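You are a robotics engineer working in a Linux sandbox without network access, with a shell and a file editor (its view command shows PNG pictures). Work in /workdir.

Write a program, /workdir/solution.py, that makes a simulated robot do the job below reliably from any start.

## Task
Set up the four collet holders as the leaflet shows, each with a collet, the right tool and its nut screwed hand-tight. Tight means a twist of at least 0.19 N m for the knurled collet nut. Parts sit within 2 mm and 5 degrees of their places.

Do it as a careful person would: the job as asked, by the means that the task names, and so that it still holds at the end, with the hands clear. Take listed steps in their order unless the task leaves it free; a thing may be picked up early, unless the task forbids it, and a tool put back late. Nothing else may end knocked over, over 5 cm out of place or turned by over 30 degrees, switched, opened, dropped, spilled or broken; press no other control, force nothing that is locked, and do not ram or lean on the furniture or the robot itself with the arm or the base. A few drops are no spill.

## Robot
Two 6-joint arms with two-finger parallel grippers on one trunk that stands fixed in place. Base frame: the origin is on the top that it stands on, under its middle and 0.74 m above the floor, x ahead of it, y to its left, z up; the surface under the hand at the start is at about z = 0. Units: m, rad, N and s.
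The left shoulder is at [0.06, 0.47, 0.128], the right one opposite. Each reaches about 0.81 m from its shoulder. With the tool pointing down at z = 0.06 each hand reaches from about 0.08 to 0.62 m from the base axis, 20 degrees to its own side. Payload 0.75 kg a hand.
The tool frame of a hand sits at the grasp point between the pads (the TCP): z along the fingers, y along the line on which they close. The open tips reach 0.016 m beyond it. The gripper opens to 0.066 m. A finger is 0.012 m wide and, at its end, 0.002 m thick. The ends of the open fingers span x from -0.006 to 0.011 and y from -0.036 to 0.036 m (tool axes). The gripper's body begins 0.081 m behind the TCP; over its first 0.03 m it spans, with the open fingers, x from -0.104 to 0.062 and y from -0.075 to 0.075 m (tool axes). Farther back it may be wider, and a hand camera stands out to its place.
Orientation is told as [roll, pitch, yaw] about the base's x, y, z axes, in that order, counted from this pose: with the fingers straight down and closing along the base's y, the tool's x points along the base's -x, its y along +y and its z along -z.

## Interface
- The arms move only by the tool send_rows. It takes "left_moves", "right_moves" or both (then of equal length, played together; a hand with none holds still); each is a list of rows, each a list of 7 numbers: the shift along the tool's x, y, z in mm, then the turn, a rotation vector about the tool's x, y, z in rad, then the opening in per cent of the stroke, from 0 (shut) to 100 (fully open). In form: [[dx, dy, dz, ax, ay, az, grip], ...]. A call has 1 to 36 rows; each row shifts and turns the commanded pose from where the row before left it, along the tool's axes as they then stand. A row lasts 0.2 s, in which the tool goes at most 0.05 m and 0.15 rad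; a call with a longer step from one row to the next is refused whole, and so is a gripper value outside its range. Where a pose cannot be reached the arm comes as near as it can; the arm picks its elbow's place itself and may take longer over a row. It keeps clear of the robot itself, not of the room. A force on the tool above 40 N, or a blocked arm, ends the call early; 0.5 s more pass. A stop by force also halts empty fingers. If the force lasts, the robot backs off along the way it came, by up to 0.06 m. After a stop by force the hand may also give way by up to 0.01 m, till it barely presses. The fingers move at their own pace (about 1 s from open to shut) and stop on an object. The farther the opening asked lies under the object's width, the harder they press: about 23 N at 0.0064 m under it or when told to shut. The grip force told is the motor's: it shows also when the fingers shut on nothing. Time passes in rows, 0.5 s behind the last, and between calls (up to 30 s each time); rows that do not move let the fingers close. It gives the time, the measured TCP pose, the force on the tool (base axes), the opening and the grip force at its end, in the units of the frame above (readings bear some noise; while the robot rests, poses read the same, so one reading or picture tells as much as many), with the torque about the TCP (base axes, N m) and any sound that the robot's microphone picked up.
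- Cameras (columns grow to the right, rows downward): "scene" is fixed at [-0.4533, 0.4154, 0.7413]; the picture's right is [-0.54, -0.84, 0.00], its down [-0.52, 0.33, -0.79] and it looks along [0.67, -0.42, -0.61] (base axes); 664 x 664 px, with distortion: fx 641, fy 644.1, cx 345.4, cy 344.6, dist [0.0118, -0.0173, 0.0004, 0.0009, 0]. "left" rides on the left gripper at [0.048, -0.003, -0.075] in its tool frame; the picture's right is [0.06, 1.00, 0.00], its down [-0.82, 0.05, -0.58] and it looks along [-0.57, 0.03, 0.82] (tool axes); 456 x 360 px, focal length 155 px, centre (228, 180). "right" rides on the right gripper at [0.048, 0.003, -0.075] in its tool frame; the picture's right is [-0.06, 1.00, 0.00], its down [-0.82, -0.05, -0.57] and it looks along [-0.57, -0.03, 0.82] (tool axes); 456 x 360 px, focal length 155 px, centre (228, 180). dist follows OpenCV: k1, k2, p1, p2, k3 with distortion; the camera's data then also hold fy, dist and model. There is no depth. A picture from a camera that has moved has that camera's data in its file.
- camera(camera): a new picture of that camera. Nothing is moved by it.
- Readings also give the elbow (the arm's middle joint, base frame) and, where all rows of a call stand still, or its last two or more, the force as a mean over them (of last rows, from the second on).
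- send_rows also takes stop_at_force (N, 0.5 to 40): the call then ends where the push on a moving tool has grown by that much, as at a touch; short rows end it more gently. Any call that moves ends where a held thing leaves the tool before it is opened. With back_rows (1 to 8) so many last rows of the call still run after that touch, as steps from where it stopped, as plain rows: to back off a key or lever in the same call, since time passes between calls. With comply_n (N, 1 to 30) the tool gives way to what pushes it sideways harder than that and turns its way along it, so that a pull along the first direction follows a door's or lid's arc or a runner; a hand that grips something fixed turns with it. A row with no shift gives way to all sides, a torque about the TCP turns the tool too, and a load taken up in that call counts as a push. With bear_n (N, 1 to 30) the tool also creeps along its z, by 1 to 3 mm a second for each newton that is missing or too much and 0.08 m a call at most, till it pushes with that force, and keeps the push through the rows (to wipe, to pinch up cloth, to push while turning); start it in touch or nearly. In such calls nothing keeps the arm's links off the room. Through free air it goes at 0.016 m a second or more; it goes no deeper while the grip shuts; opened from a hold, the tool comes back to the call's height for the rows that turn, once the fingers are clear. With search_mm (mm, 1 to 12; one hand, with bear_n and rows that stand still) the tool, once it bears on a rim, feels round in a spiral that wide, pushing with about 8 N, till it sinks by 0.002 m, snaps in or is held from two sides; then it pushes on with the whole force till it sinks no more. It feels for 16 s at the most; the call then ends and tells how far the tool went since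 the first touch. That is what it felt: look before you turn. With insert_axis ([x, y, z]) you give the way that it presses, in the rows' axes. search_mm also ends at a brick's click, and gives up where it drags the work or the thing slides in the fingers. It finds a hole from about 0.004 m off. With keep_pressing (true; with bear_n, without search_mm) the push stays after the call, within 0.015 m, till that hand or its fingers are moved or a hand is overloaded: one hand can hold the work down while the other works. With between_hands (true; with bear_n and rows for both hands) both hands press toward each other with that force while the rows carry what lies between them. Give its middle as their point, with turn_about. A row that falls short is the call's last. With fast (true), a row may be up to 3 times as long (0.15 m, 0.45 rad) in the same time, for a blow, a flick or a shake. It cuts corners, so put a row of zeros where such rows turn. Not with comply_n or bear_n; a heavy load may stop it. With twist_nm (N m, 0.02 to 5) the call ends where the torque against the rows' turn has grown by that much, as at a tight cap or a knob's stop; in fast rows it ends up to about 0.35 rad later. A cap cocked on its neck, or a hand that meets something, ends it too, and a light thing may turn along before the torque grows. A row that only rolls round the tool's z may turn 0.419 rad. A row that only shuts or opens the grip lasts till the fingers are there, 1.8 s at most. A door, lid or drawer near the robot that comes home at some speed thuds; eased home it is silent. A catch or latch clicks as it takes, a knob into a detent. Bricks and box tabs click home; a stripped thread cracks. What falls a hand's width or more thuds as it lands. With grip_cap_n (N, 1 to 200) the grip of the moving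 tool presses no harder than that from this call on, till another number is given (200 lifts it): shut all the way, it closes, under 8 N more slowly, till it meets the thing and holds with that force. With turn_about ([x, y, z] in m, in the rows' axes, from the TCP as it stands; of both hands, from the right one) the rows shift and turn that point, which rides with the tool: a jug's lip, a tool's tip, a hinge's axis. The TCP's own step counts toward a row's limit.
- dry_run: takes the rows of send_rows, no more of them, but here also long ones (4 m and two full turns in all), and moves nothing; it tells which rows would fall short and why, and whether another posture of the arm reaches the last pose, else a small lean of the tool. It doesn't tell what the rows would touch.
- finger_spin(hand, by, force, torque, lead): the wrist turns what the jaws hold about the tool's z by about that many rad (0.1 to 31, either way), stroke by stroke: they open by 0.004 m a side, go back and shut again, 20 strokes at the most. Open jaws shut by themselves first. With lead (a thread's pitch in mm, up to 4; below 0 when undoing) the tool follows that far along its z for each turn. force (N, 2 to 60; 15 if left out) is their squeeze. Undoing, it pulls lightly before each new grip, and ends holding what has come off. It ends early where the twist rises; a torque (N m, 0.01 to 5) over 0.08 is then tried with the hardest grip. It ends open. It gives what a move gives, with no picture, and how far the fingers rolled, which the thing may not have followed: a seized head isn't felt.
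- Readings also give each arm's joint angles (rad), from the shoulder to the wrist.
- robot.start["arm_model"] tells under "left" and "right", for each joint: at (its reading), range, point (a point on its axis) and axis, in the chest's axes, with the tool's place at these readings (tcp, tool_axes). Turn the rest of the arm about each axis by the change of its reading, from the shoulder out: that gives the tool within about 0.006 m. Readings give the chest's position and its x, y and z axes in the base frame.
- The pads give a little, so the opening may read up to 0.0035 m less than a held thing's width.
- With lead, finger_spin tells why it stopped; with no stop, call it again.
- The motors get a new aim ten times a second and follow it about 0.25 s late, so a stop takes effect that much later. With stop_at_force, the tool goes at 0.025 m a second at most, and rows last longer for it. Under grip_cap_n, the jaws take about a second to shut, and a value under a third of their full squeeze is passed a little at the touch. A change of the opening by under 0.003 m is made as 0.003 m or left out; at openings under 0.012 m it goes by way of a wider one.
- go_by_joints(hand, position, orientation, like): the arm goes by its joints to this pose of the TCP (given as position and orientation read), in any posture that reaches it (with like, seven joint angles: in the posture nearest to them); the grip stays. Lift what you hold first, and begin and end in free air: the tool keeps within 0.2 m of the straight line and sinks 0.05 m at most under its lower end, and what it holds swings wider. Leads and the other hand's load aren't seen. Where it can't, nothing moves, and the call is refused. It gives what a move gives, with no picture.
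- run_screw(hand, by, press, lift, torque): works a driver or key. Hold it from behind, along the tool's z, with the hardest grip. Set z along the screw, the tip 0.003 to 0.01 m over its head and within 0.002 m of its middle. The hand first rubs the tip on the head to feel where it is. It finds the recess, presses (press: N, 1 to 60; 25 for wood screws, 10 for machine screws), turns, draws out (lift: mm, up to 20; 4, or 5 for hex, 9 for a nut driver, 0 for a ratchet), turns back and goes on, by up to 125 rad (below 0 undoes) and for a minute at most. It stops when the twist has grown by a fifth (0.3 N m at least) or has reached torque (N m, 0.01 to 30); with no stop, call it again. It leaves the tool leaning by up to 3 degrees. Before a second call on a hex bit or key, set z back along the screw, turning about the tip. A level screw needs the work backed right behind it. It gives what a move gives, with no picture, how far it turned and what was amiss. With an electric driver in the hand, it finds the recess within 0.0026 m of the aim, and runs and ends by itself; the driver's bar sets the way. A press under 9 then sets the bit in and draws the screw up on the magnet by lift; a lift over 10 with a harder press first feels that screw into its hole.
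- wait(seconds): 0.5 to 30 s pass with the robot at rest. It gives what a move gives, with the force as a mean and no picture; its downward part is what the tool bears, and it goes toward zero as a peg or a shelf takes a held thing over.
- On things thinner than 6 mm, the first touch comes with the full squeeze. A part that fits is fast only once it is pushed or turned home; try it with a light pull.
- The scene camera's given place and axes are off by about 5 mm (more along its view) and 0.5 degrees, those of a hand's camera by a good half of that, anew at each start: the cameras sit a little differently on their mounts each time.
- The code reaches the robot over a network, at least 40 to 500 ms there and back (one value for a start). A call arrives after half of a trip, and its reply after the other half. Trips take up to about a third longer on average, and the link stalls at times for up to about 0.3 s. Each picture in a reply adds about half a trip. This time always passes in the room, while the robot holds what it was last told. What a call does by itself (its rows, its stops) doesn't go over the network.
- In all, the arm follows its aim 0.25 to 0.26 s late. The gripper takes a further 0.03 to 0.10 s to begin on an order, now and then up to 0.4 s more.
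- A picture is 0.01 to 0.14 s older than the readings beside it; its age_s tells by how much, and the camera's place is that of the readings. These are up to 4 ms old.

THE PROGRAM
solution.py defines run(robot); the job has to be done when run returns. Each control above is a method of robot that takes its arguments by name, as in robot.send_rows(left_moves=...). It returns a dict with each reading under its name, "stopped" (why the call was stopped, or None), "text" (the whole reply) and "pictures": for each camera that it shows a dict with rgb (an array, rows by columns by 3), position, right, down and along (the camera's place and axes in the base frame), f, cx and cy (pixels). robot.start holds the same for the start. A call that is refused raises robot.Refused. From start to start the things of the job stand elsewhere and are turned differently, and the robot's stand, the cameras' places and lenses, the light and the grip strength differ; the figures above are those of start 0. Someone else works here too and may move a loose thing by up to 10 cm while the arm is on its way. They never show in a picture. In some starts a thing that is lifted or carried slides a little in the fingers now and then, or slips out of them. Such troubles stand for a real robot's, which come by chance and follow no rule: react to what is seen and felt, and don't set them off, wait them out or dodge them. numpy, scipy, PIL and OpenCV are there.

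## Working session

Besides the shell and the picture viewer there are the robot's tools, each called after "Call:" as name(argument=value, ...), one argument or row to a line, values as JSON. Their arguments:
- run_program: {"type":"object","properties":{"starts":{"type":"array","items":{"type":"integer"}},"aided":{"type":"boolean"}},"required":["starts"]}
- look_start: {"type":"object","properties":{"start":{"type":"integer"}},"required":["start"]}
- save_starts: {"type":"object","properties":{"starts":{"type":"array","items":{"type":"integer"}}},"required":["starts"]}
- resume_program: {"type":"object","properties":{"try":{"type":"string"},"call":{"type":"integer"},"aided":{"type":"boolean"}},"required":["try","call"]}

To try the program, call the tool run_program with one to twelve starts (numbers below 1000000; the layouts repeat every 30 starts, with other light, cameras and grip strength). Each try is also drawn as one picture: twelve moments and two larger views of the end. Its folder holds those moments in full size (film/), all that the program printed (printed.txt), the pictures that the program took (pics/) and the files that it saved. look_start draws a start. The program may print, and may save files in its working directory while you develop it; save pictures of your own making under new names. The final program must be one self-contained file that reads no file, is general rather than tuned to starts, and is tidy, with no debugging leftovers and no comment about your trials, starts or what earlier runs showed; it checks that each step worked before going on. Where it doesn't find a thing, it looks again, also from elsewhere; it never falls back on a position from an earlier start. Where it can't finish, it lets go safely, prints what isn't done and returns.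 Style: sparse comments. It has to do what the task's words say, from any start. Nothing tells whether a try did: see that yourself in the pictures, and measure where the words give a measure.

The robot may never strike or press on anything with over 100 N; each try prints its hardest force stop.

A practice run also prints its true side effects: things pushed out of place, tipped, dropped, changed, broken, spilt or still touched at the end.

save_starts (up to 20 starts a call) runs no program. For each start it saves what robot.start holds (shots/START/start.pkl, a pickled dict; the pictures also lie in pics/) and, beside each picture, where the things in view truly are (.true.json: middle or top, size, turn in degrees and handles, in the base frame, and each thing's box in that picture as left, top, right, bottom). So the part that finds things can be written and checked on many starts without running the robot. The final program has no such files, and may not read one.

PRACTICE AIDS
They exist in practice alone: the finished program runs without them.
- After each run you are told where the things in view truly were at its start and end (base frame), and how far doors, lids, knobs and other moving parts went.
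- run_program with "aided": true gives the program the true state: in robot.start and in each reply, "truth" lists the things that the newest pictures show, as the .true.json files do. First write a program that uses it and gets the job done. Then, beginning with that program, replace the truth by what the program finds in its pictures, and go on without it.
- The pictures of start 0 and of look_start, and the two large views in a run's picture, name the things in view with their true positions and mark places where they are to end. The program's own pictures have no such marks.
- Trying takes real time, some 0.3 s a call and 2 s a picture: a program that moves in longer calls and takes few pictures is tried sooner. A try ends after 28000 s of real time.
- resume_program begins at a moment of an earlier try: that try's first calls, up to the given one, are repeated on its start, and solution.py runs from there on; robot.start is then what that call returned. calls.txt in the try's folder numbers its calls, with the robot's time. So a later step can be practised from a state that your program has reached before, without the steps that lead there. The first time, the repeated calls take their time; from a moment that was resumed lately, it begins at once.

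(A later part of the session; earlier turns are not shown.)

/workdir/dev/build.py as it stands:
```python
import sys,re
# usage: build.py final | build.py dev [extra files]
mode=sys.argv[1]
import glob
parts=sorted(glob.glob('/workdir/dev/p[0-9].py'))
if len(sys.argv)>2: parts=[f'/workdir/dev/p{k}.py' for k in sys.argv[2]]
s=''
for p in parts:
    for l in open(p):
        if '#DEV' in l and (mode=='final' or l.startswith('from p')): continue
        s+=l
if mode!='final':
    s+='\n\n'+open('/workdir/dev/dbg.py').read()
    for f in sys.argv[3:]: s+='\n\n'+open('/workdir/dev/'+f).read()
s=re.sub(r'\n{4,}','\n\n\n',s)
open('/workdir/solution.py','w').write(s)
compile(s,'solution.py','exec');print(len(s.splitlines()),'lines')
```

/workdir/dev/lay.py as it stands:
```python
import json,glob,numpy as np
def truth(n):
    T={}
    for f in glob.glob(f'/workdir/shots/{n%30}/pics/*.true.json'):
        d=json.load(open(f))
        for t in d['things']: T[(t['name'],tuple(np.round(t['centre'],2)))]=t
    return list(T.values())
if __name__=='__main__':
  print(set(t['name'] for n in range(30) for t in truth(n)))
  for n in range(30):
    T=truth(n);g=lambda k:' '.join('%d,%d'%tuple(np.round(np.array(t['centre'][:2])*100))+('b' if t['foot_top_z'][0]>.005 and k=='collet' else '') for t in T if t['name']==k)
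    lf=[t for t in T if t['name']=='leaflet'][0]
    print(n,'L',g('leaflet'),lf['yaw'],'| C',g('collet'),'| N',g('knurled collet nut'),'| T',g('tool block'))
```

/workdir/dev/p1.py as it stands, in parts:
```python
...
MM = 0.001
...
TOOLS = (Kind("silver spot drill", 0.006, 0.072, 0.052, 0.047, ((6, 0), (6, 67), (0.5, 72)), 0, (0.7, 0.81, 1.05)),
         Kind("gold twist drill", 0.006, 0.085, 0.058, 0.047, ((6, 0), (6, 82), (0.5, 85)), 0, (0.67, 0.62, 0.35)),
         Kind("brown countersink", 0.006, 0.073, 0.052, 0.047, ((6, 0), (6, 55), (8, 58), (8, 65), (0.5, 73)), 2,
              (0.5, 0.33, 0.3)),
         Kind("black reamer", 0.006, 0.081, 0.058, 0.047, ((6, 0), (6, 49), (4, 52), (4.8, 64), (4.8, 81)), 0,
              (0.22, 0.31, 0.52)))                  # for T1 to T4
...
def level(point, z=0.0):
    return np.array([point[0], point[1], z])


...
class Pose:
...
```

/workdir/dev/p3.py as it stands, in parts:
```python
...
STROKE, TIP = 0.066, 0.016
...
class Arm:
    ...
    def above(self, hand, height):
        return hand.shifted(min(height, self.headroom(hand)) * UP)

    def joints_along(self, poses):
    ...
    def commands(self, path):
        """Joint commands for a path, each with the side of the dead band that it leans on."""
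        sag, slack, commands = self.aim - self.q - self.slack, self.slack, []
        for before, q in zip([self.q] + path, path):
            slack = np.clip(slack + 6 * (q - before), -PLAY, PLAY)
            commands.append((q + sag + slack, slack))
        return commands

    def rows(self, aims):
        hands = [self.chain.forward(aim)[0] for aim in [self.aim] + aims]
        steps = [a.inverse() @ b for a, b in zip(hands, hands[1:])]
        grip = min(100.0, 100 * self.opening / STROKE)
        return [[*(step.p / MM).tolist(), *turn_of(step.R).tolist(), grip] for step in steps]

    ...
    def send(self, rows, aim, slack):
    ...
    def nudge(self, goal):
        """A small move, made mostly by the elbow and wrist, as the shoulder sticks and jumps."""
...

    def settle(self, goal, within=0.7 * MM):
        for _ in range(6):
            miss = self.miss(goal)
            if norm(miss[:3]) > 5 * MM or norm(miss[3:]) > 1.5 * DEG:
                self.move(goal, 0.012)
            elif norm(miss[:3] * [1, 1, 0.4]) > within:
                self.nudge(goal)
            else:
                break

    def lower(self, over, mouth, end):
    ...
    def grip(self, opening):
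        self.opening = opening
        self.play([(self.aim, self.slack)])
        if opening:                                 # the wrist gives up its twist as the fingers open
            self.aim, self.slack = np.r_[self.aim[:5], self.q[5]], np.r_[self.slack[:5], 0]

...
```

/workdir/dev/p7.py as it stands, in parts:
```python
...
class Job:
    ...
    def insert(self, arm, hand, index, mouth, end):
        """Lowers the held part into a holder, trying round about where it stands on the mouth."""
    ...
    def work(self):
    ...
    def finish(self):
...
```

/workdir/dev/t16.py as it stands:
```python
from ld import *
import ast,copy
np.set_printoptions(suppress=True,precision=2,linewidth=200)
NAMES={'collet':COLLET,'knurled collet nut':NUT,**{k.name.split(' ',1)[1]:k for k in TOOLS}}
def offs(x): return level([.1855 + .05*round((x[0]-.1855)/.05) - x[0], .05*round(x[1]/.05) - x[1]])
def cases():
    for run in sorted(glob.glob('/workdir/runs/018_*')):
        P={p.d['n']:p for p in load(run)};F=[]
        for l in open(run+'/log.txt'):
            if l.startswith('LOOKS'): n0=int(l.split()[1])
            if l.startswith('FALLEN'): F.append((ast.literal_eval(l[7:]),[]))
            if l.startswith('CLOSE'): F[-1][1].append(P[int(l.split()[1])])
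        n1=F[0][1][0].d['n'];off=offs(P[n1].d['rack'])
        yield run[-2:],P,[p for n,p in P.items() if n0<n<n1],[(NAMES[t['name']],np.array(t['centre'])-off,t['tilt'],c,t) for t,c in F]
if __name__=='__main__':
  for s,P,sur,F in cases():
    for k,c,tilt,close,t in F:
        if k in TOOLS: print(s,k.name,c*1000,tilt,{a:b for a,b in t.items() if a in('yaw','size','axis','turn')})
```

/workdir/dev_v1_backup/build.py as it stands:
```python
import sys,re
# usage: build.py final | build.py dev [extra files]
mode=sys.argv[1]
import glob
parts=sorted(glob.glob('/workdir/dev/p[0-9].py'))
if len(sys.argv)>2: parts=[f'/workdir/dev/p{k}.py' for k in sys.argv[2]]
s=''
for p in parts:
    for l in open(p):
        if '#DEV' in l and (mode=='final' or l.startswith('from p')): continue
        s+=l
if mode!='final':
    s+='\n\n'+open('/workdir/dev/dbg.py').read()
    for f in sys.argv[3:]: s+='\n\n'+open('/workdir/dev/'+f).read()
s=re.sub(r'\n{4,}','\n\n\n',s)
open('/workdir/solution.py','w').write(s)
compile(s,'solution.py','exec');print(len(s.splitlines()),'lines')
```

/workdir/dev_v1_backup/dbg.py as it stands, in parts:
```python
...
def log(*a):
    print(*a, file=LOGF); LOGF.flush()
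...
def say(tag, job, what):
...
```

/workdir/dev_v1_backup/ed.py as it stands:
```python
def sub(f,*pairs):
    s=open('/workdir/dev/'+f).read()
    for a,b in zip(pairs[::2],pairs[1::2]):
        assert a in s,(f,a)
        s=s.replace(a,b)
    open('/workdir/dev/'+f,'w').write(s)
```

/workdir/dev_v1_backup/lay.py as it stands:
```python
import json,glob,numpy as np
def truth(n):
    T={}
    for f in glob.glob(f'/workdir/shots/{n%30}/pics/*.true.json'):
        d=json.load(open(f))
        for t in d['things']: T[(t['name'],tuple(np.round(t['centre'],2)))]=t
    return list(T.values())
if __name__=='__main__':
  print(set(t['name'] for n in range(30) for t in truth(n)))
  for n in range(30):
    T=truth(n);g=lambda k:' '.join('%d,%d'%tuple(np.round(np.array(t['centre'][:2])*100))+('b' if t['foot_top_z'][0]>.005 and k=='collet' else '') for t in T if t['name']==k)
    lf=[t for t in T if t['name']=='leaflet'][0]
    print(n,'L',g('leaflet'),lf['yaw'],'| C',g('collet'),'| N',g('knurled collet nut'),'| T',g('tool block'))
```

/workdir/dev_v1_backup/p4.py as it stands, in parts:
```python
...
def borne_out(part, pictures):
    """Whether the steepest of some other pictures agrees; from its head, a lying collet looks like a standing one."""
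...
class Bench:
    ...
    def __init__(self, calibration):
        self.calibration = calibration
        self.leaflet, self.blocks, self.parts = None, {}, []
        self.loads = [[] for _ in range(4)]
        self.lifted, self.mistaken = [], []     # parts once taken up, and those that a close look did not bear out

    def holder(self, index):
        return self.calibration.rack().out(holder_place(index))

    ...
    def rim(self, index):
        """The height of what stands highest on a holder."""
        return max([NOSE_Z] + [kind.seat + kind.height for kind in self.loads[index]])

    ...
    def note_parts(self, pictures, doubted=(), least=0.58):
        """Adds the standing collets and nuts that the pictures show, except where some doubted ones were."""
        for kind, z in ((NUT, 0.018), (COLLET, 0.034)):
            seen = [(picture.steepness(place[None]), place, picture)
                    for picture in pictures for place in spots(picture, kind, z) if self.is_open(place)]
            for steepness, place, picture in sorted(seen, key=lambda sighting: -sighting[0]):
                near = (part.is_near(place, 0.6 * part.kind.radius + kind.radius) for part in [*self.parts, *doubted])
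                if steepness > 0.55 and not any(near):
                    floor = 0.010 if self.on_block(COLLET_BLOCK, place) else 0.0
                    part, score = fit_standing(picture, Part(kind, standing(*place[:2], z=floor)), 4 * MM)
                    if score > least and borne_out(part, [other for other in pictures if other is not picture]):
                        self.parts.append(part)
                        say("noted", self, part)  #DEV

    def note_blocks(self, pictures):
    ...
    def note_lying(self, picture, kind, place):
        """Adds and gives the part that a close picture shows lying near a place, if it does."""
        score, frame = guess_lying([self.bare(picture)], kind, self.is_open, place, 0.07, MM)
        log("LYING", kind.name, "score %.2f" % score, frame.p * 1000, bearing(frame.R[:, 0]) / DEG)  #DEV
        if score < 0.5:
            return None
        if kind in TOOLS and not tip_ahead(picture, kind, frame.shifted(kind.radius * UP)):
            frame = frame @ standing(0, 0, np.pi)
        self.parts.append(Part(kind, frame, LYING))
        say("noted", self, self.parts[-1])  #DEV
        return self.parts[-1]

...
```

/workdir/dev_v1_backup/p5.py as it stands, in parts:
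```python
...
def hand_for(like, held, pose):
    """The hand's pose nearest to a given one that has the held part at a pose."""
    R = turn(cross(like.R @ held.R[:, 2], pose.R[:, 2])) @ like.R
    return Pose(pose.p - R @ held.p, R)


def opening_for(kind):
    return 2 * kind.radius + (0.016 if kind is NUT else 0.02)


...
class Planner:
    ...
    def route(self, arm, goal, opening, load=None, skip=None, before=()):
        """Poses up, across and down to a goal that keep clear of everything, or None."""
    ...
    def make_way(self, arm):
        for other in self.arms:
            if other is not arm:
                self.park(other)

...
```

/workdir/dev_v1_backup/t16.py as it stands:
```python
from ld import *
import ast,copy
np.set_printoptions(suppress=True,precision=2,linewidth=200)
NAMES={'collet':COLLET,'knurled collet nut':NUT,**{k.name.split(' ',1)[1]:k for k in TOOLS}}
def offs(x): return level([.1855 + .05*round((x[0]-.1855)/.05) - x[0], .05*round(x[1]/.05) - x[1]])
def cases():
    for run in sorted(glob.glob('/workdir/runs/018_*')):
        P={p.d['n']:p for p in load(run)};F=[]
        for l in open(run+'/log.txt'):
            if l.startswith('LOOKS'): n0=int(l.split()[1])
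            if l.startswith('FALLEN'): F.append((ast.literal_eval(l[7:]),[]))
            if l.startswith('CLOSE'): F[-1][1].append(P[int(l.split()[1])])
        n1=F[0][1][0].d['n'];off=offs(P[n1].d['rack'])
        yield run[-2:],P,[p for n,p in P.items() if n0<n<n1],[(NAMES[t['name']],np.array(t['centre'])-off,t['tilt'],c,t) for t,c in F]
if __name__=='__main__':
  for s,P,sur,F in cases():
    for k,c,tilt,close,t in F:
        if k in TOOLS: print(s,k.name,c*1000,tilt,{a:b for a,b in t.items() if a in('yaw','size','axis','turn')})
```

```bash
cd /workdir/dev && cat t18.py | head -40; cat x7.py | head -60; ls -t x*.py
```

```text
from t16 import *
DIR={('10','silv'):-105,('12','silv'):55,('12','gold'):164,('12','blac'):-22,('14','silv'):109,('14','gold'):54,('14','blac'):-13,('15','brow'):9,('17','silv'):-100,('17','brow'):112,('18','silv'):-142,('18','brow'):115,('18','blac'):-10,('20','brow'):167,('24','silv'):-138,('24','brow'):-28}
D=[]
for s,P,sur,F in cases():
    for kind,c,tilt,close,t in F:
        if (s,kind.name[:4]) not in DIR: continue
        for p in close:
            q=copy.copy(p);q.free=p.free*(p.cold<.47)
            sc,fr=guess_lying([q],kind,c,.05,.001)
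            if abs(fr.into(c)[1])>.004: continue
            if abs(wrap(bearing(fr.R[:,0])-DIR[s,kind.name[:4]]*DEG))>1.5: fr=fr@standing(0,0,np.pi)
            D.append((s,kind,p,fr))
def ev(p,kind,fr,w,step,end,start,pw):
    n=int((kind.height/2-end*MM)/MM)
    im=np.log(p.sample(p.colour,fr.out(lattice(np.zeros(3),n*MM,MM)[:,n-w:n+w+1]))[0])
    im=cv2.blur(im,(1,3));g=(abs(im[step:]-im[:-step])**pw).mean((1,2));m=len(g)//2
    return np.log(g[m+start:].mean()/g[:m-start].mean())/pw
R=[]
for par in product((3,4,5,6),(2,4,6),(4,7),(3,8),(1,2)):
    e=np.array([ev(p,k,fr,*par) for s,k,p,fr in D]);R.append((np.sort(e)[:3].mean(),par,np.sort(e)[:5],[D[i][0]+D[i][1].name[:2] for i in e.argsort()[:3]]))
for r in sorted(R,key=lambda r:-r[0])[:6]: print(r)
ims=[]
for s,k,p,fr in D:
    if k is TOOLS[0]:
        im=lookup(p.d['rgb'],p.project(fr.out(lattice(np.zeros(3),.044,.00016)[::-1,215:336])))[...,::-1].copy();cv2.putText(im,s+' %.0f'%(norm(p.pose.p-fr.p)*1000),(2,14),0,.5,(0,255,0));ims.append(im)
grid(ims,12,'/workdir/v/a.png')
for s,k,p,fr in D: print(s,k.name[:4],'%.2f %.2f'%(ev(p,k,fr,3,2,4,3,2),ev(p,k,fr,6,4,4,3,2)),end='; ')
print()
for s,k,p,fr in D:
    if k is TOOLS[0]:
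        c=p.sample(p.cold,fr.out(lattice(np.zeros(3),.034,MM)[:,27:42]))[0];c=np.clip(c,0,.2)
        print(s,'%.2f %.2f | %.2f'%(np.log(c[3:20].sum()/c[-20:-3].sum()),np.log(c[0:18].sum()/c[-18:].sum()),ev(p,k,fr,3,2,4,3,2)),np.round(c.sum(1)[::4],1))
def experiment(robot):
    job = Job(robot); job.survey(first=True); bench = job.bench
    rng = np.random.default_rng(int(abs(robot.start['right_position'][0]*1e4)))
    kinds = [COLLET, COLLET, NUT, NUT] + [TOOLS[i] for i in rng.permutation(4)[:3]]
    for kind in kinds:
        try:
            index = TOOLS.index(kind) if kind in TOOLS else int(rng.integers(4))
            opts = []
            for part in bench.parts:
                if part.kind is kind:
                    arm = min(job.arms, key=lambda a: norm(a.shoulder-part.pose.p)) if kind is not COLLET else job.arms[0]
                    hand = job.best_hand(arm, part.pose.p, hold_on(kind, 0), opening_for(kind), .07, .015, part)
                    if hand: opts.append((arm, part, hold_on(kind, 0), hand)); break
            if not opts: continue
            arm = opts[0][0]; job.pick(*opts[0])
            goal = Pose(level(bench.holder(index), .17), attitude(bearing(bench.holder(index)-arm.shoulder)))
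            while arm.headroom(goal) < 0.01: goal = goal.shifted(0.01 * unit(level(arm.shoulder - goal.p)))
            poses = job.route(arm, goal)
            cm = arm.commands(arm.joints_along(poses))[:36]; rows = arm.rows([a for a, _ in cm]); k = int(rng.integers(0, len(rows)-2))
            for r in rows[k:]: r[6] = 100*opening_for(kind)/STROKE
            arm.part = None; arm.opening = opening_for(kind); log('DROP', kind.name, k, len(rows), poses[k].p*1000)
            arm.send(rows, *cm[-1])
        except Trouble as t:
            log('TROUBLE', t); arm.part = None; arm.grip(STROKE); arm.rise(.05)
    log('LOOKS', CTX['n']); pics = []
    for arm in job.arms:
        pics += job.look_over(arm)
        for v in ((.36, .30, .33, -.5, .2), (.36, .56, .30, .6, .2), (.05, .22, .25, -2.2, 0)):
            job.view(arm, v[0], v[1]*arm.sign, v[2], v[3]*arm.sign, v[4])
    T = {}
    for p in PICS[-14:]:
        for t in p['truth'] or []:
            if t['tilt'] > 10 and t['name'] != 'leaflet': T[tuple(np.round(t['centre'], 2))] = t
    x = job.calibration.x; off = level([.1855 + .05*round((x[0]-.1855)/.05) - x[0], .05*round(x[1]/.05) - x[1]])
    for t in T.values():
        c = np.array(t['centre']) - off; log('FALLEN', t)
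        arm = min(job.arms, key=lambda a: norm(a.shoulder-c))
        for dy in (0, 1.2):
            yaw = bearing(c-arm.shoulder)+dy*arm.sign
            if job.view(arm, *level(c+.02*heading(yaw), .10), yaw, -.25) or job.view(arm, *level(c, .17), yaw, 0): log('CLOSE', CTX['n'])
    for arm in job.arms: job.park(arm)
x9.py
x7.py
x6.py
x5.py
x4.py
x3.py
x0.py
x2.py
x1.py
```

```bash
cd /workdir && for f in runs/0{17,19,20,22,23,24,25}_*/printed.txt; do s=$(grep -h "slipped\|not where\|missed\|does not sit" $f | tr '\n' ';'); [ -n "$s" ] && echo "$(dirname $f | cut -c6-): $s"; done; echo; grep -c "^SLID" runs/0{19,20,22,25}_*/log.txt | grep -v ":0"
```

```text
017_start11: TROUBLE collet 3 the collet is not where it was;
017_start2: TROUBLE collet 3 the collet is not where it was;
017_start3: TROUBLE collet 3 the collet was missed;
019_start24: T1: the collet is not where it was;T1: the collet is not where it was;
019_start28: T4: the black reamer slipped out;T1: the silver spot drill slipped out;
019_start5: T4: the nut is not where it was;
020_start1: T3: the collet is not where it was;
020_start46: T1: the collet is not where it was;
020_start6: T2: the nut is not where it was;
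022_start43: T3: the collet is not where it was;
022_start52: T4: the collet is not where it was;
023_start176: T4: the nut is not where it was;
024_start302: T1: the silver spot drill slipped out;
024_start523: T1: the nut is not where it was;
025_start121: T3: the collet is not where it was;
025_start23: T2: the collet is not where it was;
025_start491: T4: the collet does not sit in T4;

runs/019_start11/log.txt:2
runs/019_start16/log.txt:4
runs/019_start18/log.txt:1
runs/019_start19/log.txt:1
runs/019_start2/log.txt:3
runs/019_start24/log.txt:1
runs/019_start28/log.txt:3
runs/019_start29/log.txt:1
runs/019_start5/log.txt:1
runs/019_start6/log.txt:2
runs/019_start8/log.txt:2
runs/020_start21/log.txt:1
runs/022_start44/log.txt:1
runs/025_start121/log.txt:1
runs/025_start46/log.txt:1
runs/025_start554/log.txt:1
```

```bash
cd /workdir && grep -B6 "TROUBLE.*slipped" runs/019_start28/log.txt | cut -c1-200; for r in 023_start121 024_start302; do cat runs/$r/printed.txt; grep -n -i "left the\|slip" runs/$r/calls.txt | cut -c1-220; done; head -5 runs/023_start121/calls.txt
```

```text
SLID black reamer -10.5
TRUTH hold reamer centre-mine [-9.3  -1.1  -6.85] tilt 29 mine 0 at [0.319, -0.115, 0.088]
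  fit rack pic 302 score 0.61 seen 115 x [ 1.06 -0.44  0.12  0.8  -1.07 -2.82] sd [0.25 0.21 0.4  3.48 4.3  1.96]
ERR black reamer right lean 0 [-6.46 -8.76] tilt [ 0.44 -0.03] z 47.6
  #303 send_rows r 1  t 413.4 p [ 338.2 -119.8  108.6] F [-1.2, -3.1, 1.1] w 0.0315 0.1  tw 0.0 
  #304 send_rows r 1  t 414.8 p [ 338.5 -119.6  107.2] F [3.3, 4.4, 3.5] w 0.0 17.4  tw 0.0 
TROUBLE black reamer 3 the black reamer slipped out
--
HOLD silver spot drill 0.2 score 0.06
TRUTH hold spot drill centre-mine [-1.35 -0.52 -0.34] tilt 1 mine 0 at [0.334, 0.119, 0.106]
  fit rack pic 505 score 0.67 seen 75 x [ 1.2   0.52  0.32 -1.12 -0.24 -0.6 ] sd [0.51 0.34 0.79 4.86 4.67 4.01]
ERR silver spot drill right lean 30 [-1.16 -0.14] tilt [0.11 0.09] z 67.7
  #506 send_rows r 1  t 722.5 p [332.  116.2 131.3] F [-5.3, -13.2, -3.3] w 0.0322 0.0  tw 0.06 
  #507 send_rows r 1  t 723.9 p [332.  117.1 132.1] F [-2.8, -9.4, -1.4] w 0.0 16.5  tw -0.01 
TROUBLE silver spot drill 0 the silver spot drill slipped out
T1: the arm fell short
T4: stopped in row 5 (right hand): the held thing left the tool; the commanded pose is now the measured one
T4: stopped in row 1 (right hand): the held thing left the tool; the commanded pose is now the measured one
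All four holders are set up.
T3: stopped in row 5 (left hand): the held thing left the tool; the commanded pose is now the measured one
T1: the silver spot drill slipped out
All four holders are set up.
1 0.2 s dry_run
2 5.8 s send_rows
3 6.0 s dry_run
4 9.2 s send_rows
5 9.4 s camera
```

```bash
cd /workdir && cat dev/ed.py && cat > /tmp/e1.py <<'E'
import sys; sys.path.insert(0,'/workdir/dev')
from ed import sub
sub('p3.py','''    def settle(self, goal, within=0.7 * MM):
        for _ in range(6):
            miss = self.miss(goal)
''','''    def settle(self, goal, within=0.7 * MM):
        """Corrects the hand till it is near enough or the arm no longer follows."""
        idle = 0
        for _ in range(6):
            miss, before = self.miss(goal), self.q
''','''> within:
                self.nudge(goal)
            else:
                break
''','''> within and idle < 2:
                self.nudge(goal)
            else:
                break
            idle = idle + 1 if abs(self.q - before).max() < 0.002 else 0
''')
sub('p4.py','''        if score < 0.5:
            return None
''','''        if score < 0.55:
            return None
''','''                    if score > least and borne_out(part, [other for other in pictures if other is not picture]):
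                        self.parts.append(part)
                        say("noted", self, part)  #DEV
''','''                    if score > least:
                        sure = borne_out(part, [other for other in pictures if other is not picture])
                        (self.parts if sure else self.mistaken).append(part)
                        say("noted" if sure else "doubted", self, part)  #DEV
''','''# parts once taken up, and those that a close look did not bear out''','''# parts once taken up, and those that another look did not bear out''')
E
cd dev && python3 /tmp/e1.py && grep -n "mistaken" p*.py | cut -c1-170
```

```text
def sub(f,*pairs):
    s=open('/workdir/dev/'+f).read()
    for a,b in zip(pairs[::2],pairs[1::2]):
        assert a in s,(f,a)
        s=s.replace(a,b)
    open('/workdir/dev/'+f,'w').write(s)
p4.py:82:        self.lifted, self.mistaken = [], []     # parts once taken up, and those that another look did not bear out
p4.py:164:                        (self.parts if sure else self.mistaken).append(part)
p6.py:79:        bench.note_parts(pictures, bench.mistaken)
p6.py:87:            bench.note_parts(pictures, bench.mistaken)
p6.py:88:            for part in bench.mistaken[::-1]:
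p7.py:59:                bench.mistaken.append(part)
```

```bash
cd /workdir && cat > dev/x10.py <<'E'
def experiment(robot):
    rng = np.random.default_rng(int(abs(robot.start['right_position'][0]*1e5 + robot.start['left_position'][1]*1e4)))
    todo = {('collet', int(rng.integers(4))), ('tool', int(rng.integers(4))), ('tool', int(rng.integers(4))), ('nut', int(rng.integers(4)))}
    log('DROPS', todo)
    job = Job(robot)
    insert = job.insert
    def dropping(arm, hand, index, mouth, end):
        kind = arm.part.kind; key = ('tool' if kind in TOOLS else kind.name, index)
        if key in todo:
            todo.remove(key)
            goal = arm.above(hand_for(hand, arm.held, Pose(level(job.bench.holder(index), job.bench.rim(index)), np.eye(3))), .04)
            job.planner.make_way(arm)
            poses = job.planner.route(arm, goal, arm.width, (kind, arm.held))
            if poses:
                cm = arm.commands(arm.joints_along(poses))[:34]; k = int(rng.integers(0, min(len(cm) - 1, 9)))
                cm = cm[:k + 3]; rows = arm.rows([a for a, _ in cm])
                for r in rows[k:]: r[6] = 100*opening_for(kind)/STROKE
                log('DROP', kind.name, index, k, len(poses), poses[k].p*1000); print('DROP', kind.name, index)
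                arm.send(rows, *cm[-1]); arm.grip(0)
        return insert(arm, hand, index, mouth, end)
    job.insert = dropping
    try:
        job.work()
    except Trouble as trouble:
        print(f"Stopped: {trouble}")
    job.finish()
E
python3 dev/build.py dev 1234567 x10.py
OMP_NUM_THREADS=1 timeout 500 python3 dev/mock.py "range(0,3)" 2>&1 | tail -8; python3 dev/build.py dev 1234567 x10.py
```

```text
1992 lines
0 l10 l-0 l-0 l-0 r-0 r-0 r38 r20 l-0 l-10 l-0 r-0 15s 95
1 l20 l-0 l-0 l-0 r-0 r-0 r20 r-0 l-0 l-10 r-10 r-0 16s 99
2 l10 l-0 l-0 l-0 r-0 r-0 r38 r20 l-0 l-0 l-0 r-0 14s 93
1992 lines
```

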